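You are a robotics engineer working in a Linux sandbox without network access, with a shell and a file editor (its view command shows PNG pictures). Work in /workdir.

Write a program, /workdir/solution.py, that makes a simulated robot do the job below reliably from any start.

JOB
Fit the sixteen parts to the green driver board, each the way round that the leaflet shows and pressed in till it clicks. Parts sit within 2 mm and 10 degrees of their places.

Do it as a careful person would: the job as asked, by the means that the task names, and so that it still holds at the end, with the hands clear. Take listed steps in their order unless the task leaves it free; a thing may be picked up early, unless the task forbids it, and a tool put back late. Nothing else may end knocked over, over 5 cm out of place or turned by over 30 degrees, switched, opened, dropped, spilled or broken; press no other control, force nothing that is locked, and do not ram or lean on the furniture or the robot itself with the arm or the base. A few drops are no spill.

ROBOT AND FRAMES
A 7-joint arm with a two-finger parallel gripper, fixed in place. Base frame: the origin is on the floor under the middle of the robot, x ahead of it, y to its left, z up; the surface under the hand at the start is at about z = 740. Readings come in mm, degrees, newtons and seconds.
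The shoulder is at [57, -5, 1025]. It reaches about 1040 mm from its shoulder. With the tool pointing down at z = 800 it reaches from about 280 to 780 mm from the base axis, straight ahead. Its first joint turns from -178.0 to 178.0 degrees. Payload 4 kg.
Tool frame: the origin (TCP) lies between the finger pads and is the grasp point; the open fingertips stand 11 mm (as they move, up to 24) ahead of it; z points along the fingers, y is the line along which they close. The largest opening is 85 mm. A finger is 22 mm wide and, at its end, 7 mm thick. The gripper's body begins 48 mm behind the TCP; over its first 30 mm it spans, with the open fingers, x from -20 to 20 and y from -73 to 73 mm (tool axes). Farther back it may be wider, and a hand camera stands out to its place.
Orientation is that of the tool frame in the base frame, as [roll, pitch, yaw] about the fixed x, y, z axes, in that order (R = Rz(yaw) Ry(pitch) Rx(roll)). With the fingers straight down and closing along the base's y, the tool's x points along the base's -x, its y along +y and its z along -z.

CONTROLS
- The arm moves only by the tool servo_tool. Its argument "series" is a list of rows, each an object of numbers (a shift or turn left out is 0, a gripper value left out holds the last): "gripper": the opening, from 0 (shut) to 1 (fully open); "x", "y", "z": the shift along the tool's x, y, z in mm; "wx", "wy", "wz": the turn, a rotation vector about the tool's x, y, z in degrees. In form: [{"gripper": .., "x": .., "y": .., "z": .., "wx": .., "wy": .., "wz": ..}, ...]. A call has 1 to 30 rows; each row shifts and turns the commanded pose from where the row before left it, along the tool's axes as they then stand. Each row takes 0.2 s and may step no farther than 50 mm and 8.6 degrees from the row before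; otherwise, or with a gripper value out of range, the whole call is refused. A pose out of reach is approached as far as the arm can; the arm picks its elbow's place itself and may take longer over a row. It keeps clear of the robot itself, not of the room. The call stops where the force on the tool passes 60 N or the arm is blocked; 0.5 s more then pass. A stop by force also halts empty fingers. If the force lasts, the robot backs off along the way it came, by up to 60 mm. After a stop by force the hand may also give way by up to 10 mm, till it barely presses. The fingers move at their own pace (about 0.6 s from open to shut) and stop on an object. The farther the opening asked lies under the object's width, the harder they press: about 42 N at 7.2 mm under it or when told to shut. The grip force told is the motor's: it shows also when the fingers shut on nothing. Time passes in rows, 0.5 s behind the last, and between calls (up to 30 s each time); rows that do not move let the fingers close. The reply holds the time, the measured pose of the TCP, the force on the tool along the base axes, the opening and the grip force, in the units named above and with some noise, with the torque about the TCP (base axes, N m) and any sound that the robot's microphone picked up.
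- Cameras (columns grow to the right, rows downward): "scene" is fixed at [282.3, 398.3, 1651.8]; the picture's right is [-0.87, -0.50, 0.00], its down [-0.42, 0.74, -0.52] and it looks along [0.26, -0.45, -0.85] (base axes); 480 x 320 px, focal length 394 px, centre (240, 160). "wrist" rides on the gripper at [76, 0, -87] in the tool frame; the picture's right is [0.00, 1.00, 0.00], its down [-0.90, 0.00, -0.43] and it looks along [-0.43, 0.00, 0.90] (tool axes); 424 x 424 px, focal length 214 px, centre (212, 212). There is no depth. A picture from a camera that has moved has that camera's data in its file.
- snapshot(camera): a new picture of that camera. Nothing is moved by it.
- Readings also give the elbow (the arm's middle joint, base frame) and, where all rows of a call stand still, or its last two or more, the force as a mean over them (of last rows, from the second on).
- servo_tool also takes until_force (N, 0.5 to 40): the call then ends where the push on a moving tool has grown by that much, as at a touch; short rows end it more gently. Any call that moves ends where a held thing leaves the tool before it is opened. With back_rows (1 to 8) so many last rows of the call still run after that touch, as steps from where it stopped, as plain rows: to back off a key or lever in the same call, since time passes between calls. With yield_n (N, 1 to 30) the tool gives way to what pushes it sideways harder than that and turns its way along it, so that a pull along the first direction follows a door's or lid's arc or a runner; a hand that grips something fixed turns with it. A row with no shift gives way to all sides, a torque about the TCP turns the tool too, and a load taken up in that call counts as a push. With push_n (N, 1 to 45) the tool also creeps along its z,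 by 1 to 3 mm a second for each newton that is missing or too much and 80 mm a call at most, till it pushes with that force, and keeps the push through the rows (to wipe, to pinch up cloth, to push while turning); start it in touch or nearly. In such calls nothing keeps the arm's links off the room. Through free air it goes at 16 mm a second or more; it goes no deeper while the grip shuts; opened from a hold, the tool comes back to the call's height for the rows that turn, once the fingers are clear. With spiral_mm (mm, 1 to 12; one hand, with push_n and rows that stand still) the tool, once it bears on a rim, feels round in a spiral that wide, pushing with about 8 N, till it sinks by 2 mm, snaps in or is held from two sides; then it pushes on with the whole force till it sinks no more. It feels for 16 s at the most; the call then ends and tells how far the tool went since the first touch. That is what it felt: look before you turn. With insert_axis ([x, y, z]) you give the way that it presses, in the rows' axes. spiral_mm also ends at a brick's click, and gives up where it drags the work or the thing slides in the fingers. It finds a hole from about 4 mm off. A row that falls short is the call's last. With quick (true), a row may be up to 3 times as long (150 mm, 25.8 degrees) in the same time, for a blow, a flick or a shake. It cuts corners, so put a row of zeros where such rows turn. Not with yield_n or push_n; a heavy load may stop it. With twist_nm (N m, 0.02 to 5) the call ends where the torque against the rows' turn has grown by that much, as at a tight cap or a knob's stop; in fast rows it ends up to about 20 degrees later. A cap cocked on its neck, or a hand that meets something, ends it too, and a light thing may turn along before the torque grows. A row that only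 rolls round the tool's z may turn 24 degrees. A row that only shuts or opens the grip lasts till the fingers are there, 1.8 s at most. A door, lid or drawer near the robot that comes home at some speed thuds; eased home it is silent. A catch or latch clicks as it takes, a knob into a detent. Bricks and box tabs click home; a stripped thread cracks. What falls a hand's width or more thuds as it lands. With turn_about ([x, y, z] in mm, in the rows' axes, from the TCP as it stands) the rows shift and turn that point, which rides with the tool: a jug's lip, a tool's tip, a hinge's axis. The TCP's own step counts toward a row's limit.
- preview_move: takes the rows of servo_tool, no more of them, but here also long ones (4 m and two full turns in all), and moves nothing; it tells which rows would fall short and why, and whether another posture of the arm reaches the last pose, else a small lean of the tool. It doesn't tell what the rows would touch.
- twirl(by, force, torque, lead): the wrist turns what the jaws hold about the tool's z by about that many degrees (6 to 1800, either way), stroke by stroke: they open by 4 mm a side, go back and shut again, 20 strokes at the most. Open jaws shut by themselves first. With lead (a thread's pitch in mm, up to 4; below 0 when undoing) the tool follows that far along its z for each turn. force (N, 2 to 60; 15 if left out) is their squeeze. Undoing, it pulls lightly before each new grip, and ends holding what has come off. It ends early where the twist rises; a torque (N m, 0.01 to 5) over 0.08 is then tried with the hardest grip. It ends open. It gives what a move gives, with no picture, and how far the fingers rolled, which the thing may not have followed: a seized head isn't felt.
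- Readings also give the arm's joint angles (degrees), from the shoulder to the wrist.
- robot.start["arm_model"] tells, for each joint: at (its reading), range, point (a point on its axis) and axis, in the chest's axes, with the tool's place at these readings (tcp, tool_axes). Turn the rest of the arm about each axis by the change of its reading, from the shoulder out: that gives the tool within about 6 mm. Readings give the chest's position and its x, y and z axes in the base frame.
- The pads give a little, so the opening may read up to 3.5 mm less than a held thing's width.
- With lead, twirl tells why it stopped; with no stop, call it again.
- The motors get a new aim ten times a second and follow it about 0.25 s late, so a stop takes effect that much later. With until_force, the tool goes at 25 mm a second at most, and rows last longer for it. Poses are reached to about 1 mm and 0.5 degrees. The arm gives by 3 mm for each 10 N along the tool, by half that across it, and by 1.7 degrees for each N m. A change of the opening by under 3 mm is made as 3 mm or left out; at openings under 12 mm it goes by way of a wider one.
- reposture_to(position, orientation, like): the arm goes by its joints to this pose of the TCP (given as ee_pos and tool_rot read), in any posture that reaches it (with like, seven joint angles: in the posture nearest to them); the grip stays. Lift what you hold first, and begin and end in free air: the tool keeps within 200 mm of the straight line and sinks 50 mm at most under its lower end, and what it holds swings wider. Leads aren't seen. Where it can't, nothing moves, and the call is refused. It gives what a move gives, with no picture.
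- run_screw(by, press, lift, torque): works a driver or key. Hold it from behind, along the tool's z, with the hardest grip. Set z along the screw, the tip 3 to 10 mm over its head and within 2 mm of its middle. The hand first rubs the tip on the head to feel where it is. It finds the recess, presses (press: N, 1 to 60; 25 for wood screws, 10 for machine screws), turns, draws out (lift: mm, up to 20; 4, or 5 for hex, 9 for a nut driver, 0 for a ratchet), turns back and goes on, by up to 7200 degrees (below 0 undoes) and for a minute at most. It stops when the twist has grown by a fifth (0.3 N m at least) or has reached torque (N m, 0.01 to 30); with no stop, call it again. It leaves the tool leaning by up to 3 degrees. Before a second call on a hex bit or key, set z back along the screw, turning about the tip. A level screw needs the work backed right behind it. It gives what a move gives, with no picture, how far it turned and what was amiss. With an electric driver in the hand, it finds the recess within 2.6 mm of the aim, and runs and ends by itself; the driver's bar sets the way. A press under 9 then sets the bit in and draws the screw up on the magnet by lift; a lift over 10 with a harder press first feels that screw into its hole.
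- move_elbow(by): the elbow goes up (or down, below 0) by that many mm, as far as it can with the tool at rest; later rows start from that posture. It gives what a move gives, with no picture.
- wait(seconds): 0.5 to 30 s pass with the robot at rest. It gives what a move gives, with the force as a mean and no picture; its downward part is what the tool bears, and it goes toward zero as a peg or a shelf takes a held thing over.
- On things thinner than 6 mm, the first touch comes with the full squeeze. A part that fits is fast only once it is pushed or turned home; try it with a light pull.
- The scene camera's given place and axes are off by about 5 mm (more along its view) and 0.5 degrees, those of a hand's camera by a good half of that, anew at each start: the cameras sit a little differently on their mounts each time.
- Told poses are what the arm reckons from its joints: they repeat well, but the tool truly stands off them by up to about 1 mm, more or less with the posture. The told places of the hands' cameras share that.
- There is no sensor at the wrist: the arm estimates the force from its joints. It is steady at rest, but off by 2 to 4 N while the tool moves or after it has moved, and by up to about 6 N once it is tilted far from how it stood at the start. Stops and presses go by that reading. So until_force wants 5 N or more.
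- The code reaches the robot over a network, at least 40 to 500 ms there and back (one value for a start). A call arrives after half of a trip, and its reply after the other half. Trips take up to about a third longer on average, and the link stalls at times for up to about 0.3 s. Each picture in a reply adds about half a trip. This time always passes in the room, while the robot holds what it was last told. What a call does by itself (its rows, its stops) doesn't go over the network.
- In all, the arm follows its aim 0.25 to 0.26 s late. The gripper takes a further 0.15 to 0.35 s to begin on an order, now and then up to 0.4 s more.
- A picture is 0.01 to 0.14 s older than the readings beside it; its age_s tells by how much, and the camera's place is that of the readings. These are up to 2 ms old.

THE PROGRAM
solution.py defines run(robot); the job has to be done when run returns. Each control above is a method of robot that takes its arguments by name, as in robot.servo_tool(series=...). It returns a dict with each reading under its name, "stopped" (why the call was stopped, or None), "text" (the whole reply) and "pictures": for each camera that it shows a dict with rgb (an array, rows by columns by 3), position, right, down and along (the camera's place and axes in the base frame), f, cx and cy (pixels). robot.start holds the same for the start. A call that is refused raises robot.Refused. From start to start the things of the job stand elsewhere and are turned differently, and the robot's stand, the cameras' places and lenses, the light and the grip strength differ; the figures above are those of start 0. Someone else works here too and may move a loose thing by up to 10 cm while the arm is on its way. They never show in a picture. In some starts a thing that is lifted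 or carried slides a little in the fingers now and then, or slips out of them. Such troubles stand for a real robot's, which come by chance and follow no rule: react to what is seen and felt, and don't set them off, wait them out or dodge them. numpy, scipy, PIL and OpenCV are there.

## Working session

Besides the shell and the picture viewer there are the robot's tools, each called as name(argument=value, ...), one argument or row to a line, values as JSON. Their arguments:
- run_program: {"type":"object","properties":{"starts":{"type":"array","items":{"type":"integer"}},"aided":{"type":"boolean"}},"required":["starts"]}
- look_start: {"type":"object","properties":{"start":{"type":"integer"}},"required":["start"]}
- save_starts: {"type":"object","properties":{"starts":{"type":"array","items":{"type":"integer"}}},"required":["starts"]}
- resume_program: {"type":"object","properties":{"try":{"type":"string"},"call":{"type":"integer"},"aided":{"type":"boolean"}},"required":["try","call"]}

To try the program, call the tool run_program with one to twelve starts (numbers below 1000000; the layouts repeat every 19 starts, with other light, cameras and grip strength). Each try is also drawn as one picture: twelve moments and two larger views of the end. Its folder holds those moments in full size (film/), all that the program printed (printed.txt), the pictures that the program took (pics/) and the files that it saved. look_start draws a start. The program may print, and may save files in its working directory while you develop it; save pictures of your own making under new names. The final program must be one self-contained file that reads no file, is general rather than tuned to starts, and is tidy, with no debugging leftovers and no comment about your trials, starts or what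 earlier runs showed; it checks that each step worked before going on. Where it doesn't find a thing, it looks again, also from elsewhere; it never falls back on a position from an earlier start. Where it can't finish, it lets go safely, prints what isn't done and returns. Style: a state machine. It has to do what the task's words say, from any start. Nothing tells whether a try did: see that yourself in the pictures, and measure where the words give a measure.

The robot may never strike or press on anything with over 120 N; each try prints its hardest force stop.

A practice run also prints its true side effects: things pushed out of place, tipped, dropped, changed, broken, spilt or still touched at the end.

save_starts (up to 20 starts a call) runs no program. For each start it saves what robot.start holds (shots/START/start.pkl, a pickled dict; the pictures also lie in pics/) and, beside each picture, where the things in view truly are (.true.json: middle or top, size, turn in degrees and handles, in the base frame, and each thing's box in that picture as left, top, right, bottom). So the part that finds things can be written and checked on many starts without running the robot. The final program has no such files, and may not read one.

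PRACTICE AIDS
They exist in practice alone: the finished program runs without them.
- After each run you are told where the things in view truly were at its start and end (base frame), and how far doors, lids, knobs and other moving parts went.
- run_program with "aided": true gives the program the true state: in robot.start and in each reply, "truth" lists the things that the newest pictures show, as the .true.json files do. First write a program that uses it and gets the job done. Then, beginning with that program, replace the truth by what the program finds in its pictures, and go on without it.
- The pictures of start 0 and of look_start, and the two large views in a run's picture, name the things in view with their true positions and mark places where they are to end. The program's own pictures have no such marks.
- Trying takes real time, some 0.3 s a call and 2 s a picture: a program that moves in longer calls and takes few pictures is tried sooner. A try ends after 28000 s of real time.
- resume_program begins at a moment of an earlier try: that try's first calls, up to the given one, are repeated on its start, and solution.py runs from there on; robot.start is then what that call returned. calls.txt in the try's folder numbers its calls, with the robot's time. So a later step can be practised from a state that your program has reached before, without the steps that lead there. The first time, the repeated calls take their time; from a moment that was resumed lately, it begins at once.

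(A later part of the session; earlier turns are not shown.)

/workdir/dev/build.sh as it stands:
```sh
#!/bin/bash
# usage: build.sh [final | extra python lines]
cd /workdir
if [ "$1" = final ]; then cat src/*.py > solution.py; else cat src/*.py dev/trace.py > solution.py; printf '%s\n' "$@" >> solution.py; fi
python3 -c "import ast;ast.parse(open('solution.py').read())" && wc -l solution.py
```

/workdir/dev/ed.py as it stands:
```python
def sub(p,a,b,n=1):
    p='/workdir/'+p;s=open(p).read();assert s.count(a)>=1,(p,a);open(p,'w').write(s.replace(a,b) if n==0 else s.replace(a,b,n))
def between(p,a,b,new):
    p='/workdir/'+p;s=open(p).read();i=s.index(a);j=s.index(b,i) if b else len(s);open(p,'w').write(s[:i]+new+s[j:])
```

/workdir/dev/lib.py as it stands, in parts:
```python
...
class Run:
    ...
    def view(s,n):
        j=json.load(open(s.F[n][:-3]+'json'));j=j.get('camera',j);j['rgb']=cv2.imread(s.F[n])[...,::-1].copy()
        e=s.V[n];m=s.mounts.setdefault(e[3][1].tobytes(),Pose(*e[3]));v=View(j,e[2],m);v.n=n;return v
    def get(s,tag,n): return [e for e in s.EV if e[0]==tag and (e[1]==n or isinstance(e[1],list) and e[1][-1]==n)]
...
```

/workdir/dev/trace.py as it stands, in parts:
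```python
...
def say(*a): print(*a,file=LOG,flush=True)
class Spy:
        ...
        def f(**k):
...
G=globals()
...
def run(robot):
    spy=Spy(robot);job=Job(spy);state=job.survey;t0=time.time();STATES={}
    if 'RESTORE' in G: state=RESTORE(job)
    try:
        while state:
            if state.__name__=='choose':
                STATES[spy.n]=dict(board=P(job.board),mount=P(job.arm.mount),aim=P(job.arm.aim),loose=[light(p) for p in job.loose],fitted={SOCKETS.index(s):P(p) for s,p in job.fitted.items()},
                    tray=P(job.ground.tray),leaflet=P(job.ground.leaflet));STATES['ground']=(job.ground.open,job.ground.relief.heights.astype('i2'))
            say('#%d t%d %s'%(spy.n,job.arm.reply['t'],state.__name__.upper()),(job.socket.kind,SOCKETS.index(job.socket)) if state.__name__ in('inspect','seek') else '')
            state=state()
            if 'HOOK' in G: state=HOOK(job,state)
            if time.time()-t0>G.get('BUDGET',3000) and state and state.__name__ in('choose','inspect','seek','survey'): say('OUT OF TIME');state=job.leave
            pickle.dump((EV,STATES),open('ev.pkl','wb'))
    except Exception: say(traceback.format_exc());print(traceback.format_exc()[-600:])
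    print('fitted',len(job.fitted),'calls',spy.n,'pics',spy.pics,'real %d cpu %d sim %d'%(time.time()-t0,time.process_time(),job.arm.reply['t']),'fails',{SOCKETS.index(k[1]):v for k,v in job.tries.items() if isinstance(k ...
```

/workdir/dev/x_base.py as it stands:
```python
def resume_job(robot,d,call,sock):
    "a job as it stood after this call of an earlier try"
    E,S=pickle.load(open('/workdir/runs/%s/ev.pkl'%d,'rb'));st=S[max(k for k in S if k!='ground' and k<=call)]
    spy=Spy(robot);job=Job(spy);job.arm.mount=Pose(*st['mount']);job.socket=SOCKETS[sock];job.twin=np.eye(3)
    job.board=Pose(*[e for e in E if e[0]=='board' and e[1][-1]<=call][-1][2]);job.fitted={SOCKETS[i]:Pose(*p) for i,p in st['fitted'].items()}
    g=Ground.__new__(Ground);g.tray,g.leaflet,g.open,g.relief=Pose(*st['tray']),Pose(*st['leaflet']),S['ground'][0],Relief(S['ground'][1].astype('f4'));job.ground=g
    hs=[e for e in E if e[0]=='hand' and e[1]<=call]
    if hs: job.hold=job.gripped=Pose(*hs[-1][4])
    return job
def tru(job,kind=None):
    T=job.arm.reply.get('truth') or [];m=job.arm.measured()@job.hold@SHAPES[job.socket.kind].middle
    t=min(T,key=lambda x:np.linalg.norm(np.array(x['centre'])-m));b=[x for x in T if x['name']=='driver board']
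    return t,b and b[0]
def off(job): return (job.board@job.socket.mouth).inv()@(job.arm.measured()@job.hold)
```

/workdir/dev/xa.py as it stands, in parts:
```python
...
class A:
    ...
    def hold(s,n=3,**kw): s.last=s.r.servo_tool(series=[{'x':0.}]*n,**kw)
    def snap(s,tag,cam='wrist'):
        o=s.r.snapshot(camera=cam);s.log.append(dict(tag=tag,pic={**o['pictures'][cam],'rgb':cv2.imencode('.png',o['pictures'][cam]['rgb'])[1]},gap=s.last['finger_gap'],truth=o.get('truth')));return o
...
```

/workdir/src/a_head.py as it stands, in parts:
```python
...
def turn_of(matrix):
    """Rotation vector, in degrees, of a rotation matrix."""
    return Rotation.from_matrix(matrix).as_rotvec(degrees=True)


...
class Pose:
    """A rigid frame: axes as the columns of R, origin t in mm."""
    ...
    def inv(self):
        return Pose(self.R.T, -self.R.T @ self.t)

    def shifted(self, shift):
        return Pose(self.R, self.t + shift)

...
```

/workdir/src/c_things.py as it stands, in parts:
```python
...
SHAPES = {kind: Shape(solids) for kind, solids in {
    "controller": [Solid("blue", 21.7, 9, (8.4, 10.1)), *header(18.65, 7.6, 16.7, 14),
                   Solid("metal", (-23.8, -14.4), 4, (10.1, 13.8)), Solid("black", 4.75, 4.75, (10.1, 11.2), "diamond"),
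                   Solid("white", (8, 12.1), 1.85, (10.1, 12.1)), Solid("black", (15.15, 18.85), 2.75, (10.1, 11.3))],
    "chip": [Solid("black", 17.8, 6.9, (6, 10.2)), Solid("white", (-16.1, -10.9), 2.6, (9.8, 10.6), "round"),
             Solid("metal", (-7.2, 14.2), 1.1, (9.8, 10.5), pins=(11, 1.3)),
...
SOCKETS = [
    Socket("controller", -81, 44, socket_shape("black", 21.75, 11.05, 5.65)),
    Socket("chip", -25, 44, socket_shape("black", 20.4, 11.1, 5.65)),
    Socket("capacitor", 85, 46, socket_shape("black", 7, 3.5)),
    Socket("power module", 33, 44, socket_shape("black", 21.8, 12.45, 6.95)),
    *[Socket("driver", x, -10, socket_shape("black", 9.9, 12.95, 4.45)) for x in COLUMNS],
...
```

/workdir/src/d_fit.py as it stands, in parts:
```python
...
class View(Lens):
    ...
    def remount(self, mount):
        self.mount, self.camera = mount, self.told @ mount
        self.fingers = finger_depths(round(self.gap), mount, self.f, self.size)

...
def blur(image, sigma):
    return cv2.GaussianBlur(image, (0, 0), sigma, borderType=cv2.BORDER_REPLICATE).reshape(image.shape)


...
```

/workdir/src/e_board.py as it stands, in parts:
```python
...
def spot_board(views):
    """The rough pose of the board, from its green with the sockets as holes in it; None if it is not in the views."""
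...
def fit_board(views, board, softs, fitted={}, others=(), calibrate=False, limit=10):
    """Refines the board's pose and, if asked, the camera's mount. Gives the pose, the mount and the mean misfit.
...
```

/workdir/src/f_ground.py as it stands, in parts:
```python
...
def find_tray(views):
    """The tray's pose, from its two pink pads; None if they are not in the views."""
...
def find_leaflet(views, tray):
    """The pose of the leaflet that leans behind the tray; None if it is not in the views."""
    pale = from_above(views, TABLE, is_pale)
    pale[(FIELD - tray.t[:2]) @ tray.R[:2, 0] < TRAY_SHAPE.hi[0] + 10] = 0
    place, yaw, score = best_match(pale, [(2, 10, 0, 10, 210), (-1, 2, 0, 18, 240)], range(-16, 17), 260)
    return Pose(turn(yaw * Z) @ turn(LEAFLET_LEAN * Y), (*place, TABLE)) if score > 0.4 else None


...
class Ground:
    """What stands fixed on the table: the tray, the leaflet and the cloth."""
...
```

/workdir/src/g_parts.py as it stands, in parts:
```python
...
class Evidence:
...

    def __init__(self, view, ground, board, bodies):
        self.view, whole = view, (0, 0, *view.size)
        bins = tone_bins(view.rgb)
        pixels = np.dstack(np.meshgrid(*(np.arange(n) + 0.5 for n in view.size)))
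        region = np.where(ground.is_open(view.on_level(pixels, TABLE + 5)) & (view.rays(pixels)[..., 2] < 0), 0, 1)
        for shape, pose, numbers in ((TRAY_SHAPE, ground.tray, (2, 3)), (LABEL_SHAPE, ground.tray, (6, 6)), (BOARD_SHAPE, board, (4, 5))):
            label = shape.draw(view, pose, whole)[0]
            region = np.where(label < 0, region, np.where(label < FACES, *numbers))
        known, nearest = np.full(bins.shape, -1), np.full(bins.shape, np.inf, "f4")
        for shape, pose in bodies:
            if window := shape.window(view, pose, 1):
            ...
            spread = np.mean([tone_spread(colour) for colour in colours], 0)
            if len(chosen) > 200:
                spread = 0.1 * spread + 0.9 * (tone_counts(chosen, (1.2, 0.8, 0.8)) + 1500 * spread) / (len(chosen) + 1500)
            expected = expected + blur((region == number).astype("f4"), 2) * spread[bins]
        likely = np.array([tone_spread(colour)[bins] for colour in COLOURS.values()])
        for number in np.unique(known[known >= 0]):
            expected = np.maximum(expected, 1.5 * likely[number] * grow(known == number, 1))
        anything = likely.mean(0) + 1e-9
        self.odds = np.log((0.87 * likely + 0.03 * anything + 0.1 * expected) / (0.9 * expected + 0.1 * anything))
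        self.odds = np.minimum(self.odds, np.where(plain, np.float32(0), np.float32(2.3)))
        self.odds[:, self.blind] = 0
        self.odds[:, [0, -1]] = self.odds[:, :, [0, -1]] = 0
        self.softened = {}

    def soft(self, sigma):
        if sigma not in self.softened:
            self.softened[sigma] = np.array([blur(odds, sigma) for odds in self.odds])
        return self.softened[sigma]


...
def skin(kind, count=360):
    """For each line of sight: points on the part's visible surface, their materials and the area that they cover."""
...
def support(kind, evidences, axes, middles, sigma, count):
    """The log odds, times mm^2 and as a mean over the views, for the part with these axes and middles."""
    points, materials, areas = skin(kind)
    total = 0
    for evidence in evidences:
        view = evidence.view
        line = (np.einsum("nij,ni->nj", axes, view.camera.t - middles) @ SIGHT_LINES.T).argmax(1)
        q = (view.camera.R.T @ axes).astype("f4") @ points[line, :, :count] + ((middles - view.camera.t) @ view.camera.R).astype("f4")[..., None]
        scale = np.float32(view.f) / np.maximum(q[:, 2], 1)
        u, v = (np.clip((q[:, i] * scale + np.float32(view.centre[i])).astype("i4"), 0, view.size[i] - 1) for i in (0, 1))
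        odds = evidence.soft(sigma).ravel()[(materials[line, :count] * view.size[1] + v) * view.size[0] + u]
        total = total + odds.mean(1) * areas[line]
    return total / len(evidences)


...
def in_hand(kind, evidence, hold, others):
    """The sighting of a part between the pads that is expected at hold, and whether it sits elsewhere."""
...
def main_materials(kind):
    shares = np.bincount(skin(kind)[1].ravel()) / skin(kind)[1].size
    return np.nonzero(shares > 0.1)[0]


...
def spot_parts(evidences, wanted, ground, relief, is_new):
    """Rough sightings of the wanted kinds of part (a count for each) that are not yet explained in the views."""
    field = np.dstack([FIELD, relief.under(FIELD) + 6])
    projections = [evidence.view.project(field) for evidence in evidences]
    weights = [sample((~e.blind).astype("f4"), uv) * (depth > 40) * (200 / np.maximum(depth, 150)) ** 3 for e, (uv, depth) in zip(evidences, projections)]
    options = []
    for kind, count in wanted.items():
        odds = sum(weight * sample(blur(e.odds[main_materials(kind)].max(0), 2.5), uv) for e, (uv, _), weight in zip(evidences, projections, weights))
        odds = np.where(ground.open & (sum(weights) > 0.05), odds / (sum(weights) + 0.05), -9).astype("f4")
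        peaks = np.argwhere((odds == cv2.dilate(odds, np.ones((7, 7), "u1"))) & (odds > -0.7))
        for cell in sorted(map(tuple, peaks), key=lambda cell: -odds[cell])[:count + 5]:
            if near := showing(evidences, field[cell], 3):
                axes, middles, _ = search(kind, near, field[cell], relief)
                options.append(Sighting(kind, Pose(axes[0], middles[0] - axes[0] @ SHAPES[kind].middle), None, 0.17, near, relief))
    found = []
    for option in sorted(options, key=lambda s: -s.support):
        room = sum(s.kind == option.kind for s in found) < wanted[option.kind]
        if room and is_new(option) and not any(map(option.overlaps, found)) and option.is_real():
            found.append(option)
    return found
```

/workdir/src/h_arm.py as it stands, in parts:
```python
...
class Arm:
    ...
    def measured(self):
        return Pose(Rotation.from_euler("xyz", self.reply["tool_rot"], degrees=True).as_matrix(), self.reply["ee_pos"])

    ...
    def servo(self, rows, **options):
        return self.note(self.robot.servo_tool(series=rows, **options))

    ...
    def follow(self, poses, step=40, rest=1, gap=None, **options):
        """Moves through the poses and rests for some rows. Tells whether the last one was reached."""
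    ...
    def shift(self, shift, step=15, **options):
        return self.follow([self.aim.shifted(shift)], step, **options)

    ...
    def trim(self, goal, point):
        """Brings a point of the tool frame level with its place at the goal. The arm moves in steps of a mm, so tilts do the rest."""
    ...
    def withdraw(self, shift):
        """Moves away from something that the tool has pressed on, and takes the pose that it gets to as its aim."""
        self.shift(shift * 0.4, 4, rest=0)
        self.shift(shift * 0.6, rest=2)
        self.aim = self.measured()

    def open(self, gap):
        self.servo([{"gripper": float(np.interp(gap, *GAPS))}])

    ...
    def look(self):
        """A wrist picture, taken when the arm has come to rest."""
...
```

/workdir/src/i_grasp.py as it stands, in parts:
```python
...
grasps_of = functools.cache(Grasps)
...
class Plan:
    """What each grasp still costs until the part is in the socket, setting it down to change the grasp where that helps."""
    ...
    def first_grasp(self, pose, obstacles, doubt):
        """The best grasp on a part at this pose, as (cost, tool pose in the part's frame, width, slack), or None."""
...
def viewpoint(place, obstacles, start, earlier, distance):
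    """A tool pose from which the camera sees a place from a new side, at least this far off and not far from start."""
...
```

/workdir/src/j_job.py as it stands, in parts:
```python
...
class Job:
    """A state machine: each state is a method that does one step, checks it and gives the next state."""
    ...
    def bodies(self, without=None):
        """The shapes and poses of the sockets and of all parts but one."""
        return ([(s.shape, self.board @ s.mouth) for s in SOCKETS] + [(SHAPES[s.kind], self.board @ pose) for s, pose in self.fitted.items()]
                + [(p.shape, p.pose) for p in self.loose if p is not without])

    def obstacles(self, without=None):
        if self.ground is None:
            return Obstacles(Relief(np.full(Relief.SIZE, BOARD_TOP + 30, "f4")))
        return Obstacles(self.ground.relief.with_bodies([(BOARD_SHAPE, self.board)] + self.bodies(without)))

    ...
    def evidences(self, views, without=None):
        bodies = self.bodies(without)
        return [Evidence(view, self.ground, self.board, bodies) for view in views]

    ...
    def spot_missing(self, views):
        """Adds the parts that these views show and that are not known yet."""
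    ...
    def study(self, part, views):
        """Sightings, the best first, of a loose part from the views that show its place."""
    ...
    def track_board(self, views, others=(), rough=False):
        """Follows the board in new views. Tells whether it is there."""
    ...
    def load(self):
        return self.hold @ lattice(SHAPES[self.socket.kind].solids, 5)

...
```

```bash
cd /workdir
python3 - <<'E'
exec(open('dev/ed.py').read())
p='src/g_parts.py'
sub(p,'''        self.odds = np.log((0.87 * likely + 0.03 * anything + 0.1 * expected) / (0.9 * expected + 0.1 * anything))
        self.odds = np.minimum(self.odds, np.where(plain, np.float32(0), np.float32(2.3)))
        self.odds[:, self.blind] = 0
        self.odds[:, [0, -1]] = self.odds[:, :, [0, -1]] = 0
        self.softened = {}

    def soft(self, sigma):
        if sigma not in self.softened:
            self.softened[sigma] = np.array([blur(odds, sigma) for odds in self.odds])
        return self.softened[sigma]
''','''        odds = np.log((0.87 * likely + (0.03 * anything + 0.1 * expected)) / (0.9 * expected + 0.1 * anything))
        odds = np.minimum(odds, np.where(plain, np.float32(0), np.float32(2.3)))
        odds[:, self.blind] = 0
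        odds[:, [0, -1]] = odds[:, :, [0, -1]] = 0
        self.levels, self.softened = (odds * self.SCALE + (self.ZERO + 0.5)).astype("u1"), {}

    def soft(self, sigma):
        if sigma not in self.softened:
            self.softened[sigma] = np.array([blur(levels, sigma) for levels in self.levels])
        return self.softened[sigma]

    @classmethod
    def odds(cls, levels):
        return (levels - np.float32(cls.ZERO)) / cls.SCALE
''')
sub(p,'''    """

    def __init__(self, view, ground, board, bodies):''','''    The odds are kept as levels of one byte.
    """

    ZERO, SCALE = 128, 50

    def __init__(self, view, ground, board, bodies):''')
sub(p,'''        odds = evidence.soft(sigma).ravel()[(materials[line, :count] * view.size[1] + v) * view.size[0] + u]
        total = total + odds.mean(1) * areas[line]''','''        levels = evidence.soft(sigma).take((materials[line, :count] * view.size[1] + v) * view.size[0] + u)
        total = total + evidence.odds(levels.mean(1)) * areas[line]''')
sub(p,'blur(e.odds[main_materials(kind)].max(0), 2.5)','blur(e.odds(e.levels[main_materials(kind)].max(0)), 2.5)')
p='dev/trace.py'
sub(p,"    if 'RESTORE' in G:","    if G.get('PROFILE'): import cProfile;prof=cProfile.Profile(time.process_time);prof.enable()\n    if 'RESTORE' in G:")
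sub(p,"    print('fitted'","    if G.get('PROFILE'): prof.disable();prof.dump_stats('prof.out')\n    import resource;print('MB',resource.getrusage(0).ru_maxrss//1024,end=' ')\n    print('fitted'")
E
cat > dev/prof1.py <<'E'
exec(open('dev/lib.py').read())
import cProfile,pstats,resource
r=Run('021_start9');ns=sorted(n for n in r.V if n<=52);vs=[r.view(n) for n in ns];views,near=vs[:12],vs[12:]
class R: start=dict(tool_rot=[180,0,180],ee_pos=[500,0,900],finger_gap=85)
job=Job(R());
def T(name,f):
    t=time.process_time();o=f();print(name,'%.1f'%(time.process_time()-t),resource.getrusage(0).ru_maxrss//1024,'MB',flush=True);return o
for v in vs: v.remount(Pose())
board=T('spot_board',lambda:spot_board(views));tray=T('tray',lambda:find_tray(views));leaf=T('leaflet',lambda:find_leaflet(views,tray));job.ground=T('ground',lambda:Ground(views,tray,leaf));job.board=board
T('obstacles',job.obstacles);o=job.obstacles();T('viewpoint',lambda:viewpoint(board.t,o,job.arm.aim,[],160))
board=T('fit',lambda:fit_board(near,board,(None,))[0]);job.board,m,_=T('calib',lambda:fit_board(near+views,board,(None,None,2.2,1.5,1,.7,.7),calibrate=True))
T('skins',lambda:[skin(k) for k in SHAPES]);T('evid',lambda:job.evidences(vs));T('spot',lambda:job.spot_missing(vs));print(len(job.loose))
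part=[p for p in job.loose if p.kind=='chip'][0];cv=[r.view(n) for n in r.get('study',62)[0][1]] if r.get('study',62) else [r.view(n) for n in [e for e in r.EV if e[0]=='study'][-1][1]]
s=T('study2',lambda:job.study(part,cv[:2]));s=T('study3',lambda:job.study(part,cv))
for k in SHAPES: T('grasps '+k,lambda:grasps_of(k));print(len(grasps_of(k).costs))
pl=T('plan',lambda:Plan(SOCKETS[1],job.board,job.obstacles(part)));T('first',lambda:pl.first_grasp(s[0].pose,job.obstacles(part),0))
v=r.view(77);h=Pose(*r.get('hand',77)[0][4]);ev=T('ev1',lambda:job.evidences([v])[0]);T('in_hand',lambda:in_hand('chip',ev,h,job.bodies()));T('track',lambda:job.track_board([v]))
E
python3 dev/prof1.py
```

```text
spot_board 0.6 140 MB
tray 0.5 142 MB
leaflet 0.3 142 MB
ground 0.1 167 MB
obstacles 0.0 167 MB
viewpoint 0.0 167 MB
fit 0.1 167 MB
calib 1.8 168 MB
skins 0.9 168 MB
evid 1.8 271 MB
spot 4.6 409 MB
15
study2 0.5 409 MB
study3 0.7 409 MB
grasps controller 0.1 409 MB
36308
grasps chip 0.1 409 MB
40784
grasps capacitor 0.4 409 MB
78768
grasps power module 0.1 409 MB
38376
grasps driver 0.1 409 MB
38030
grasps plug 0.1 409 MB
23750
grasps relay 0.1 409 MB
27648
grasps yellow fuse 0.1 409 MB
26172
grasps red fuse 0.1 409 MB
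26172
plan 0.3 409 MB
first 0.1 409 MB
ev1 0.1 409 MB
in_hand 0.1 409 MB
track 0.1 409 MB
```

```bash
cd /workdir && cat > dev/x_fd.py <<'E'
def run(robot):
    job=resume_job(robot,'015_start1',55,0);arm=job.arm;B=job.board;so=job.socket
    for h,offs in ((15,((.85,1.2),(.85,-1.7))),(0,((.85,1.2),(.85,-1.7),(.85,2),(.85,-2.5),(.85,-.3)))):
      for dx,dy in offs:
        g=B@Pose(job.twin,so.mouth.t+(dx,dy,6+h))@job.hold.inv();arm.follow([g.shifted(3*Z),g],5,rest=3);F0=np.array(arm.reply['force']);t,b=tru(job)
        say('at',dx,dy,h,np.round(off(job).t,2))
        for z in range(4,-13 if h==0 else -3,-1):
            rows,aims=arm.rows([g.shifted((z-6)*Z)],9);arm.servo(rows+[{'x':0.}]*3);arm.aim=aims[-1]
            F=(np.array(arm.reply['force'])-F0)@B.R;t,b=tru(job)
            say('    ',z,np.round(off(job).t,1),turn_of(off(job).R),'F',F,t['foot_top_z'][0],b and b['foot_top_z'],arm.reply.get('heard') or '')
            if F[2]>(6 if dy!=-.3 else 13): break
        if h==0:
            v=arm.look();b,_,mis=fit_board([v],B,(1.5,1,.7,.7),job.fitted,[(SHAPES[so.kind],v.tool@job.hold)]);say('   loaded board',b.t-B.t,turn_of(b.R@B.R.T),mis)
        arm.follow([g],2,rest=3)
        if h==0:
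            v=arm.look();b,_,mis=fit_board([v],B,(1.5,1,.7,.7),job.fitted,[(SHAPES[so.kind],v.tool@job.hold)]);say('   free board',b.t-B.t,turn_of(b.R@B.R.T),mis)
E
dev/build.sh "$(cat dev/x_base.py dev/x_fd.py)"; (sleep 45; ps aux --sort=-%mem | head -5 | cut -c1-180 > /tmp/ps.txt; free -m >> /tmp/ps.txt) > /dev/null 2>&1 &
```

```text
2194 solution.py
```

resume_program(
  try="015_start1",
  call=55,
  aided=true,
)

```text
start 1: the program ran to its end; ended at 303 s after 92 calls; force stops 0; side effects: db controller is still touched; picture: runs/024_start1/film.png
truly, at the start (base frame, mm): driver board middle [586.0, 146.0, 761.0], turned 100.0 degrees; controller module middle [756.0, 77.0, 756.0], turned 86.0 degrees; pulse timer chip middle [798.0, 392.0, 754.0], turned 56.0 degrees; power module middle [714.0, -23.0, 765.0], turned 88.0 degrees; capacitor middle [683.0, -79.0, 763.0], turned 26.0 degrees; motor driver middle [802.0, 225.0, 759.0], turned -34.0 degrees; terminal plug middle [572.0, 328.0, 765.0], turned 38.0 degrees; motor driver middle [686.0, 510.0, 759.0], turned -18.0 degrees; terminal plug middle [627.0, 363.0, 765.0], turned -122.0 degrees; motor driver middle [553.0, 460.0, 765.0], turned -90.0 degrees; terminal plug middle [520.0, 489.0, 759.0], turned -103.0 degrees; motor driver middle [626.0, 526.0, 750.0], turned -106.0 degrees; terminal plug middle [514.0, 419.0, 759.0], turned 117.0 degrees; relay middle [748.0, 149.0, 765.0], turned 105.0 degrees; red fuse middle [565.0, -172.0, 751.0], turned 139.0 degrees; relay middle [530.0, -143.0, 765.0], turned 129.0 degrees
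truly, at the end (base frame, mm): driver board middle [586.0, 146.0, 761.0], turned 100.0 degrees; controller module middle [558.0, 56.0, 786.0], turned 100.0 degrees; pulse timer chip middle [798.0, 392.0, 754.0], turned 56.0 degrees; power module middle [714.0, -23.0, 765.0], turned 88.0 degrees; capacitor middle [683.0, -79.0, 763.0], turned 26.0 degrees; motor driver middle [802.0, 225.0, 759.0], turned -34.0 degrees; terminal plug middle [572.0, 328.0, 765.0], turned 38.0 degrees; motor driver middle [686.0, 510.0, 759.0], turned -18.0 degrees; terminal plug middle [627.0, 363.0, 765.0], turned -122.0 degrees; motor driver middle [553.0, 460.0, 765.0], turned -90.0 degrees; terminal plug middle [520.0, 489.0, 759.0], turned -103.0 degrees; motor driver middle [626.0, 526.0, 750.0], turned -106.0 degrees; terminal plug middle [514.0, 419.0, 759.0], turned 117.0 degrees; relay middle [748.0, 149.0, 765.0], turned 105.0 degrees; red fuse middle [565.0, -172.0, 751.0], turned 139.0 degrees; relay middle [530.0, -143.0, 765.0], turned 129.0 degrees
```

```bash
cd /workdir && cat /tmp/ps.txt; grep -v "#" runs/024_start1/x.txt | cut -c1-120
```

```text
USER       PID %CPU %MEM    VSZ   RSS TTY      STAT START   TIME COMMAND
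root         1  0.4  0.3  66780 14600 ?        S<Ll 10:27   0:57 /process_api --firecracker-init --addr 0.0.0.0:2024 --max-ws-buffer-size 32768 --block-local-connections --log-vsoc
               total        used        free      shared  buff/cache   available
Mem:            3984         402        3310          13         493        3581
Swap:              0           0           0
at 0.85 1.2 15 [ 0.5  1.1 20.9]
     4 [ 1.   1.4 19.4] [-0.1  0.1 -0.1] F [-1.   0.5 -1.2] 792.0 [749.0, 773.0] 
     3 [ 0.9  1.4 18.2] [-0.1  0.1 -0.1] F [-1.  -0.4 -1. ] 791.0 [749.0, 773.0] 
     2 [ 1.1  1.3 17.3] [-0.1  0.1 -0.1] F [-1.1 -0.1  0.5] 790.0 [749.0, 773.0] 
     1 [ 1.1  1.4 16.3] [-0.1  0.1 -0.1] F [-0.8 -1.8  0.5] 789.0 [749.0, 773.0] 
     0 [ 1.   1.2 15.2] [-0.1  0.1 -0.1] F [-0.6 -1.2  0.1] 788.0 [749.0, 773.0] 
     -1 [ 1.   1.4 14.4] [-0.1  0.1 -0.1] F [-0.2 -1.2  0.1] 787.0 [749.0, 773.0] 
     -2 [ 0.8  1.3 13.4] [-0.1  0.1 -0.1] F [-0.2 -1.7 -0.1] 786.0 [749.0, 773.0] 
at 0.85 -1.7 15 [ 1.3 -2.  20.9]
     4 [ 1.1 -1.6 19.1] [-0.1  0.1 -0.1] F [ 1.  -0.8 -0.3] 792.0 [749.0, 773.0] 
     3 [ 0.6 -1.2 17.9] [-0.1  0.1 -0.1] F [ 0.6 -1.5 -0.5] 791.0 [749.0, 773.0] 
     2 [ 1.2 -1.9 17. ] [-0.1  0.1 -0.1] F [-0.3  0.5 -1.2] 790.0 [749.0, 773.0] 
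     1 [ 0.5 -1.  15.9] [-0.1  0.1 -0.1] F [-0.3  0.1 -1.1] 789.0 [749.0, 773.0] 
     0 [ 0.7 -1.1 14.9] [-0.1  0.1 -0.1] F [ 0.2  0.3 -0.7] 788.0 [749.0, 773.0] 
     -1 [ 1.1 -1.8 13.9] [-0.1  0.1 -0.1] F [-0.5  0.6  0. ] 787.0 [749.0, 773.0] 
     -2 [ 1.  -2.  12.8] [-0.1  0.1 -0.1] F [-0.4  1.2 -0.5] 786.0 [749.0, 773.0] 
at 0.85 1.2 0 [0.9 1.4 6.6]
     4 [0.2 1.2 3.9] [ 0.  -0.3  0.4] F [ 0.8 -1.5 -0.3] 777.0 [749.0, 773.0] 
     3 [0.4 1.2 3.2] [ 0.  -0.3  0.4] F [ 1.5 -1.  -0.3] 776.0 [749.0, 773.0] 
     2 [0.2 1.  1.9] [ 0.  -0.3  0.4] F [ 0.8 -0.7 -1.2] 775.0 [749.0, 773.0] 
     1 [0.2 1.  0.9] [ 0.  -0.3  0.4] F [ 0.   0.2 -0. ] 774.0 [749.0, 773.0] 
     0 [ 0.5 -0.   0.5] [-0.2 -0.3  0.4] F [-0.2 -2.4 -0.2] 773.0 [749.0, 773.0] 
     -1 [ 0.6 -0.   0.4] [-0.2 -0.3  0.4] F [-0.9 -2.4  0.4] 773.0 [749.0, 773.0] 
     -2 [ 0.8 -0.1 -0.3] [-0.2 -0.3  0.4] F [-0.6 -2.9  1.3] 772.0 [749.0, 773.0] 
     -3 [ 0.6 -0.1 -0.9] [-0.2 -0.4  0.4] F [ 0.1 -1.7  3. ] 772.0 [749.0, 773.0] 
     -4 [ 0.5 -0.1 -1.3] [-0.2 -0.4  0.4] F [-0.1 -1.3  4.5] 771.0 [749.0, 773.0] 
     -5 [ 0.7  0.1 -1.8] [-0.2 -0.3  0.4] F [-1.1 -1.4  5.1] 771.0 [749.0, 773.0] 
     -6 [ 0.7  0.1 -2. ] [-0.3 -0.3  0.4] F [-1.  -1.2  6.8] 771.0 [749.0, 773.0] 
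   loaded board [-0.2  0.1 -0.2] [0.2 0.  0.1] 0.09387927502393723
   free board [-0.2  0.1 -0.4] [0.1 0.1 0.1] 0.11398961395025253
at 0.85 -1.7 0 [ 0.7 -2.3  7. ]
     4 [ 0.6 -1.5  4.2] [-0.1  0.1 -0.1] F [-0.5 -1.2  0.6] 777.0 [749.0, 773.0] 
     3 [ 0.2 -1.2  3.3] [-0.1  0.1 -0.1] F [ 0.6 -0.3  0.8] 776.0 [749.0, 773.0] 
     2 [ 0.2 -1.5  2.4] [-0.1  0.1 -0.1] F [ 1.7 -0.8  1.9] 775.0 [749.0, 773.0] 
     1 [ 0.4 -1.2  1.4] [-0.1  0.1 -0.1] F [ 2.2 -1.7  2.4] 774.0 [749.0, 773.0] 
     0 [ 0.5 -0.1  0.1] [ 0.   0.2 -0.1] F [1.1 1.6 1.7] 773.0 [749.0, 773.0] 
     -1 [ 0.6 -0.1 -0.2] [ 0.   0.2 -0.1] F [1.  1.9 2.4] 773.0 [749.0, 773.0] 
     -2 [ 0.8 -0.3 -1.1] [ 0.   0.1 -0.1] F [1.  2.1 3.4] 772.0 [749.0, 773.0] 
     -3 [ 0.8 -0.3 -1.3] [ 0.   0.1 -0.1] F [0.9 2.5 4.2] 772.0 [749.0, 773.0] 
     -4 [ 0.8 -0.3 -1.6] [ 0.   0.1 -0.1] F [1.1 2.9 6.2] 771.0 [749.0, 773.0] 
   loaded board [-0.2  0.3 -0.1] [0.2 0.  0.2] 0.10647661983966827
   free board [-0.2  0.  -0.3] [0.1 0.2 0.3] 0.09373299032449722
at 0.85 2 0 [1.4 2.3 5.9]
     4 [0.7 1.9 3.7] [-0.1 -0.1  0.3] F [ 1.4 -1.9  2.1] 776.0 [749.0, 773.0] 
     3 [0.7 1.9 3.7] [-0.1 -0.1  0.3] F [ 1.3 -1.6  2.2] 776.0 [749.0, 773.0] 
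     2 [0.6 1.9 2.4] [-0.1 -0.1  0.3] F [ 0.7 -1.6  1.1] 775.0 [749.0, 773.0] 
     1 [0.7 1.9 1.5] [-0.1 -0.1  0.3] F [ 0.4 -0.9  0.7] 774.0 [749.0, 773.0] 
     0 [0.7 1.8 0.6] [-0.1 -0.1  0.3] F [ 0.2 -1.3  1.8] 773.0 [749.0, 773.0] 
     -1 [ 0.7  1.9 -0.5] [-0.1 -0.1  0.3] F [ 0.4 -1.5  2.2] 772.0 [749.0, 773.0] 
     -2 [ 0.6 -0.1 -0.2] [-0.4 -0.1  0.3] F [ 0.1 -2.4  3.6] 773.0 [749.0, 773.0] 
     -3 [ 0.9 -0.2 -0.8] [-0.5 -0.1  0.3] F [-0.2 -1.6  5.2] 772.0 [749.0, 773.0] 
     -4 [ 0.9 -0.2 -1. ] [-0.5 -0.1  0.3] F [-0.  -1.4  6. ] 772.0 [749.0, 773.0] 
   loaded board [-0.2 -0.  -0.1] [0.2 0.1 0.2] 0.09741783142089844
   free board [-0.3  0.  -0.4] [0.2 0.1 0.1] 0.10801279544830322
at 0.85 -2.5 0 [ 0.9 -2.3  6.2]
     4 [ 0.9 -2.3  4. ] [-0.1 -0.1  0.3] F [0.8 0.8 0.2] 777.0 [749.0, 773.0] 
     3 [ 1.  -2.3  3.1] [-0.1 -0.1  0.3] F [ 1.3  0.8 -0.3] 776.0 [749.0, 773.0] 
     2 [ 0.9 -2.3  2.2] [-0.1 -0.1  0.3] F [ 1.4  0.6 -0.8] 775.0 [749.0, 773.0] 
     1 [ 0.8 -2.4  1.4] [-0.1 -0.1  0.3] F [ 1.2  1.  -1.1] 774.0 [749.0, 773.0] 
     0 [ 1.  -2.3  0.2] [-0.1 -0.1  0.3] F [ 2.2  0.8 -1.2] 773.0 [749.0, 773.0] 
     -1 [ 1.1 -2.5 -0.5] [-0.1 -0.1  0.3] F [ 1.5  0.9 -0. ] 773.0 [749.0, 773.0] 
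     -2 [ 1.1 -2.5 -0.5] [-0.1 -0.1  0.3] F [1.5 1.6 2. ] 773.0 [749.0, 773.0] 
     -3 [ 1.1 -2.5 -0.5] [-0.1  0.   0.2] F [1.6 2.  3.7] 773.0 [749.0, 773.0] 
     -4 [ 1.2 -2.5 -0.6] [-0.2  0.   0.2] F [1.7 2.6 5.6] 773.0 [749.0, 773.0] 
     -5 [ 1.1 -2.6 -0.6] [-0.2  0.1  0.2] F [1.9 3.4 7.5] 773.0 [749.0, 773.0] 
   loaded board [-0.5  0.2 -0.6] [-0.   0.2  0.3] 0.07872318476438522
   free board [-0.2  0.1 -0.1] [0.2 0.2 0.2] 0.0962560884654522
at 0.85 -0.3 0 [ 1.6 -0.2  6. ]
     4 [ 1.1 -0.7  4.6] [ 0.  -0.2 -0.2] F [ 1.1 -1.  -0.5] 778.0 [749.0, 773.0] 
     3 [ 1.  -0.5  3.7] [ 0.  -0.2 -0.2] F [ 0.8 -1.6 -0.2] 777.0 [749.0, 773.0] 
     2 [ 1.  -0.7  2.7] [ 0.  -0.2 -0.2] F [ 0.3 -2.6  0.2] 776.0 [749.0, 773.0] 
     1 [ 1.1 -0.7  1.9] [ 0.  -0.2 -0.2] F [ 0.8 -2.7  1.2] 775.0 [749.0, 773.0] 
     0 [ 0.6 -0.1  0.6] [-0.1 -0.2 -0.2] F [ 0.9 -2.7  2. ] 774.0 [749.0, 773.0] 
     -1 [ 0.7 -0.3 -0.3] [ 0.  -0.2 -0.2] F [ 1.1 -1.2  4.1] 773.0 [749.0, 773.0] 
     -2 [ 0.7 -0.3 -0.5] [ 0.  -0.2 -0.2] F [ 1.3 -1.2  4.4] 772.0 [749.0, 773.0] 
     -3 [ 0.6 -0.2 -1.3] [ 0.  -0.2 -0.2] F [ 1.  -1.7  5.7] 772.0 [749.0, 773.0] 
     -4 [ 0.6 -0.2 -1.8] [ 0.  -0.2 -0.2] F [ 1.2 -0.9  8. ] 771.0 [749.0, 773.0] 
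     -5 [ 0.7 -0.2 -1.6] [ 0.  -0.2 -0.2] F [ 1.2 -0.9  8.2] 771.0 [749.0, 773.0] 
     -6 [ 0.7 -0.2 -1.8] [-0.1 -0.2 -0.3] F [ 1.1 -0.2 10. ] 771.0 [749.0, 773.0] 
     -7 [ 0.4 -0.4 -2.8] [-0.1 -0.2 -0.3] F [ 1.4 -0.  11. ] 770.0 [749.0, 773.0] 
     -8 [ 0.3 -0.4 -3. ] [-0.1 -0.2 -0.3] F [ 1.3  0.2 12.1] 770.0 [749.0, 773.0] 
     -9 [ 0.6 -0.2 -3.3] [-0.1 -0.2 -0.3] F [ 1.5  0.9 13.5] 770.0 [749.0, 773.0] 
   loaded board [-0.1 -0.2  0.1] [0.3 0.1 0.2] 0.09210114926099777
   free board [-0.1  0.  -0.5] [0.  0.1 0.2] 0.10659341514110565
```

```bash
cd /workdir
cat > dev/x_fd.py <<'E'
def run(robot):
    job=resume_job(robot,'015_start1',55,0);arm=job.arm;B=job.board;so=job.socket;down=-B.R[:,2]
    def rep(tag):
        t,b=tru(job);o=off(job);say('    ',tag,'t%.0f'%arm.reply['t'],np.round(o.t-(.7,-.15,-.55),1),turn_of(o.R),'F',np.array(arm.reply['force'])@B.R,t['centre'],t['foot_top_z'],t['tilt'],t['yaw'],b and (b['centre'],b['yaw'],b['tilt']),arm.reply.get('heard') or '')
    for dx,dy,Fs in ((-1.2,0,(6,10,14)),(1.4,0,(6,10,14)),(-1.7,0,(6,10,14)),(1.2,1.2,(6,10,14)),(-1.5,0.5,(6,10,14,18,22,26,30))):
        g=B@Pose(job.twin,so.mouth.t+(dx+.7,dy-.15,3))@job.hold.inv();arm.follow([g.shifted(3*Z),g],5,rest=3);arm.trim(g,job.hold.t);say('at',dx,dy);rep('hover')
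        arm.shift(-3.5*Z,1,rest=2);rep('rim')
        for F in Fs:
            arm.servo([{'x':0.}]*8,push_n=F,insert_axis=(arm.aim.R.T@down).tolist());rep(F)
        if len(Fs)<5: arm.servo([{'x':0.}]*10,push_n=1,insert_axis=(arm.aim.R.T@down).tolist());rep('ease');arm.aim=arm.measured();arm.withdraw(12*Z);rep('up')
E
dev/build.sh "$(cat dev/x_base.py dev/x_fd.py)"
```

```text
2188 solution.py
```

resume_program(
  try="015_start1",
  call=55,
  aided=true,
)

```text
start 1: the program ran to its end; ended at 256 s after 53 calls; force stops 0; side effects: db board is still touched; db controller is still touched; picture: runs/025_start1/film.png
truly, at the start (base frame, mm): driver board middle [586.0, 146.0, 761.0], turned 100.0 degrees; controller module middle [756.0, 77.0, 756.0], turned 86.0 degrees; pulse timer chip middle [798.0, 392.0, 754.0], turned 56.0 degrees; power module middle [714.0, -23.0, 765.0], turned 88.0 degrees; capacitor middle [683.0, -79.0, 763.0], turned 26.0 degrees; motor driver middle [802.0, 225.0, 759.0], turned -34.0 degrees; terminal plug middle [572.0, 328.0, 765.0], turned 38.0 degrees; motor driver middle [686.0, 510.0, 759.0], turned -18.0 degrees; terminal plug middle [627.0, 363.0, 765.0], turned -122.0 degrees; motor driver middle [553.0, 460.0, 765.0], turned -90.0 degrees; terminal plug middle [520.0, 489.0, 759.0], turned -103.0 degrees; motor driver middle [626.0, 526.0, 750.0], turned -106.0 degrees; terminal plug middle [514.0, 419.0, 759.0], turned 117.0 degrees; relay middle [748.0, 149.0, 765.0], turned 105.0 degrees; red fuse middle [565.0, -172.0, 751.0], turned 139.0 degrees; relay middle [530.0, -143.0, 765.0], turned 129.0 degrees
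truly, at the end (base frame, mm): driver board middle [586.0, 146.0, 761.0], turned 101.0 degrees; controller module middle [558.0, 56.0, 776.0], turned 100.0 degrees; pulse timer chip middle [798.0, 392.0, 754.0], turned 56.0 degrees; power module middle [714.0, -23.0, 765.0], turned 88.0 degrees; capacitor middle [683.0, -79.0, 763.0], turned 26.0 degrees; motor driver middle [802.0, 225.0, 759.0], turned -34.0 degrees; terminal plug middle [572.0, 328.0, 765.0], turned 38.0 degrees; motor driver middle [686.0, 510.0, 759.0], turned -18.0 degrees; terminal plug middle [627.0, 363.0, 765.0], turned -122.0 degrees; motor driver middle [553.0, 460.0, 765.0], turned -90.0 degrees; terminal plug middle [520.0, 489.0, 759.0], turned -103.0 degrees; motor driver middle [626.0, 526.0, 750.0], turned -106.0 degrees; terminal plug middle [514.0, 419.0, 759.0], turned 117.0 degrees; relay middle [748.0, 149.0, 765.0], turned 105.0 degrees; red fuse middle [565.0, -172.0, 751.0], turned 139.0 degrees; relay middle [530.0, -143.0, 765.0], turned 129.0 degrees
```

```bash
cd /workdir && grep -v "#" runs/025_start1/x.txt | cut -c1-170 | sed 's/\.0,/,/g;s/\.0\]/]/g'
```

```text
at -1.2 0
     hover t147 [-1.2 -0.   3.7] [-0.6  0.3 -0.1] F [ 0.4 -0.4  1.3] [558, 55, 784] [776, 791] 0 100.0 ([586, 146, 761], 100, 0) 
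     rim t149 [-1.3 -0.2  0.8] [-0.6  0.3 -0.2] F [-0.2  1.3  1.4] [558, 55, 781] [773, 788] 0 100.0 ([586, 146, 761], 100, 0) 
     6 t152 [-1.3 -0.  -0.7] [-0.6  0.3 -0.1] F [-0.8  0.8  5.4] [558, 55, 779] [772, 786] 0 100.0 ([586, 146, 761], 100, 0) 
     10 t154 [-1.3 -0.1 -0.8] [-0.7  0.4 -0.1] F [-0.4  2.4 11.4] [558, 55, 779] [772, 786] 0 100.0 ([586, 146, 761], 100, 0) 
     14 t157 [-1.3 -0.2 -0.9] [-0.8  0.5 -0.1] F [-0.2  3.7 15.2] [558, 55, 779] [772, 786] 0 100.0 ([586, 146, 761], 100, 0) 
     ease t160 [-1.2 -0.3  0.2] [-0.6  0.3 -0.1] F [-1.2 -0.8  1.1] [558, 55, 780] [773, 787] 0 100.0 ([586, 146, 761], 100, 0) 
     up t163 [-0.9 -0.4 11.4] [-0.6  0.3 -0.1] F [-0.8 -0.8 -0.8] [558, 55, 791] [784, 799] 0 100.0 ([586, 146, 761], 100, 0) 
at 1.4 0
     hover t170 [1.4 0.1 3.6] [-0.1  0.3  0.3] F [-0.6 -2.5 -0.9] [557, 57, 783] [776, 791] 1 101.0 ([586, 146, 761], 100, 0) 
     rim t172 [ 1.3 -0.1  0.6] [-0.3  0.3  0.3] F [-0.6 -3.   1.5] [558, 57, 780] [773, 788] 1 101.0 ([586, 146, 761], 100, 0) 
     6 t175 [ 1.1 -0.3 -0.7] [-0.2  0.3  0.3] F [-0.2 -1.7  5.7] [558, 57, 779] [772, 786] 1 101.0 ([586, 146, 761], 100, 0) 
     10 t177 [ 1.1 -0.3 -0.9] [0.  0.1 0.3] F [ 0.5  0.7 12.6] [558, 57, 779] [771, 786] 1 101.0 ([586, 146, 761], 100, 0) 
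     14 t180 [ 1.  -0.2 -1. ] [-0.1  0.1  0.2] F [ 0.5 -0.9 13.1] [558, 57, 779] [771, 786] 1 101.0 ([586, 146, 761], 100, 0) 
     ease t183 [ 1.  -0.3 -0.2] [0.2 0.3 0.3] F [ 0.3 -1.7  3.3] [558, 57, 780] [772, 787] 1 101.0 ([586, 146, 761], 100, 0) 
     up t186 [ 1.1  0.8 11.2] [0.2 0.3 0.3] F [-0.3 -1.  -1.9] [557, 57, 791] [784, 798] 1 101.0 ([586, 146, 761], 100, 0) 
at -1.7 0
     hover t194 [-1.7  0.   3.5] [ 0.3  0.7 -0.2] F [-0.8 -0.7  0.9] [558, 55, 783] [776, 791] 1 100.0 ([586, 146, 761], 100, 0) 
     rim t197 [-1.5 -0.1  0.6] [ 0.3  0.6 -0.2] F [-0.1 -1.6  3.2] [558, 55, 780] [773, 788] 1 100.0 ([586, 146, 761], 100, 0) 
     6 t199 [-1.5 -0.3 -0.5] [ 0.3  0.6 -0.3] F [-0.6 -0.2  5.9] [558, 55, 779] [772, 787] 1 100.0 ([586, 146, 761], 100, 0) 
     10 t202 [-1.5 -0.4 -0.6] [ 0.2  0.7 -0.2] F [-0.5  1.   9.9] [558, 55, 779] [772, 786] 1 100.0 ([586, 146, 761], 100, 0) 
     14 t204 [-1.3 -0.4 -0.7] [ 0.1  0.8 -0.2] F [ 0.   2.3 13.8] [558, 55, 779] [772, 786] 1 100.0 ([586, 146, 761], 100, 0) 
     ease t208 [-1.4 -0.2  0.2] [ 0.3  0.7 -0.2] F [-1.3 -1.6  1. ] [558, 55, 780] [773, 787] 1 100.0 ([586, 146, 761], 100, 0) 
     up t210 [-1.3 -0.1 11.8] [ 0.3  0.6 -0.2] F [-1.7 -0.3 -1.1] [558, 55, 792] [784, 799] 1 100.0 ([586, 146, 761], 100, 0) 
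at 1.2 1.2
     hover t214 [1.3 1.3 3.5] [-0.7  0.3  0.2] F [-1.4 -1.6  0.2] [556, 57, 783] [776, 790] 0 101.0 ([586, 146, 761], 100, 0) 
     rim t216 [1.1 1.1 0.4] [-0.7  0.3  0.2] F [-0.9 -0.6  1.9] [556, 57, 780] [773, 787] 0 101.0 ([586, 146, 761], 100, 0) 
     6 t219 [ 0.8 -0.2 -0.7] [-0.9  0.3  0.3] F [-0.5 -2.   5.6] [558, 57, 779] [772, 786] 0 101.0 ([586, 146, 761], 101, 0) 
     10 t222 [ 0.7 -0.2 -1.1] [-0.9  0.2  0.3] F [-0.2 -0.7  9.7] [558, 57, 779] [771, 786] 0 101.0 ([586, 146, 761], 101, 0) 
     14 t224 [ 0.5 -0.4 -2.5] [-1.   0.2  0.2] F [-0.8  0.6 13.1] [558, 57, 777] [770, 785] 0 101.0 ([586, 146, 761], 101, 0) 
     ease t227 [ 0.5 -0.4 -2.4] [-1.   0.4  0.2] F [-1.2 -4.1  0. ] [558, 57, 777] [770, 785] 0 101.0 ([586, 146, 761], 101, 0) 
     up t230 [0.8 0.7 9.7] [-1.   0.4  0.2] F [-1.2 -1.5 -1. ] [557, 57, 790] [782, 797] 0 101.0 ([586, 146, 761], 101, 0) 
at -1.5 0.5
     hover t235 [-1.4  0.5  3.8] [-0.1  0.1 -0.3] F [-1.  -1.7  0.5] [558, 55, 784] [776, 791] 1 100.0 ([586, 146, 761], 101, 0) 
     rim t238 [-1.5 -0.3  0.9] [-0.2  0.1 -0.3] F [-1.2 -2.6  1. ] [559, 55, 781] [773, 788] 1 100.0 ([586, 146, 761], 101, 0) 
     6 t240 [-2.  -0.3 -0.3] [-0.3  0.2 -0.2] F [ 0.7 -2.6  5.6] [559, 55, 779] [772, 787] 1 100.0 ([586, 146, 761], 101, 0) 
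     10 t243 [-1.9 -0.3 -0.5] [-0.4  0.2 -0.3] F [ 1.2 -0.5 11.3] [559, 55, 779] [772, 787] 0 100.0 ([586, 146, 761], 101, 0) 
     14 t246 [-1.7 -0.4 -0.6] [-0.5  0.3 -0.2] F [ 1.2  1.  15.2] [559, 55, 779] [772, 786] 0 100.0 ([586, 146, 761], 101, 0) 
     18 t248 [-1.7 -0.3 -0.8] [-0.5  0.4 -0.2] F [ 1.3  1.4 17.1] [559, 55, 779] [772, 786] 0 100.0 ([586, 146, 761], 101, 0) 
     22 t251 [-1.2 -0.3 -1.3] [-0.5  0.4 -0.2] F [ 1.6  2.6 20.9] [558, 55, 779] [771, 786] 1 100.0 ([586, 146, 761], 101, 0) 
     26 t253 [-0.4 -0.3 -4.7] [-0.3  0.1 -0.2] F [ 2.5  3.7 24.4] [558, 56, 776] [767, 786] 5 100.0 ([586, 146, 761], 101, 0) 
     30 t256 [-0.4 -0.4 -4.7] [-0.3  0.1 -0.2] F [ 2.5  5.8 31.4] [558, 56, 776] [767, 786] 5 100.0 ([586, 146, 761], 101, 0) 
```

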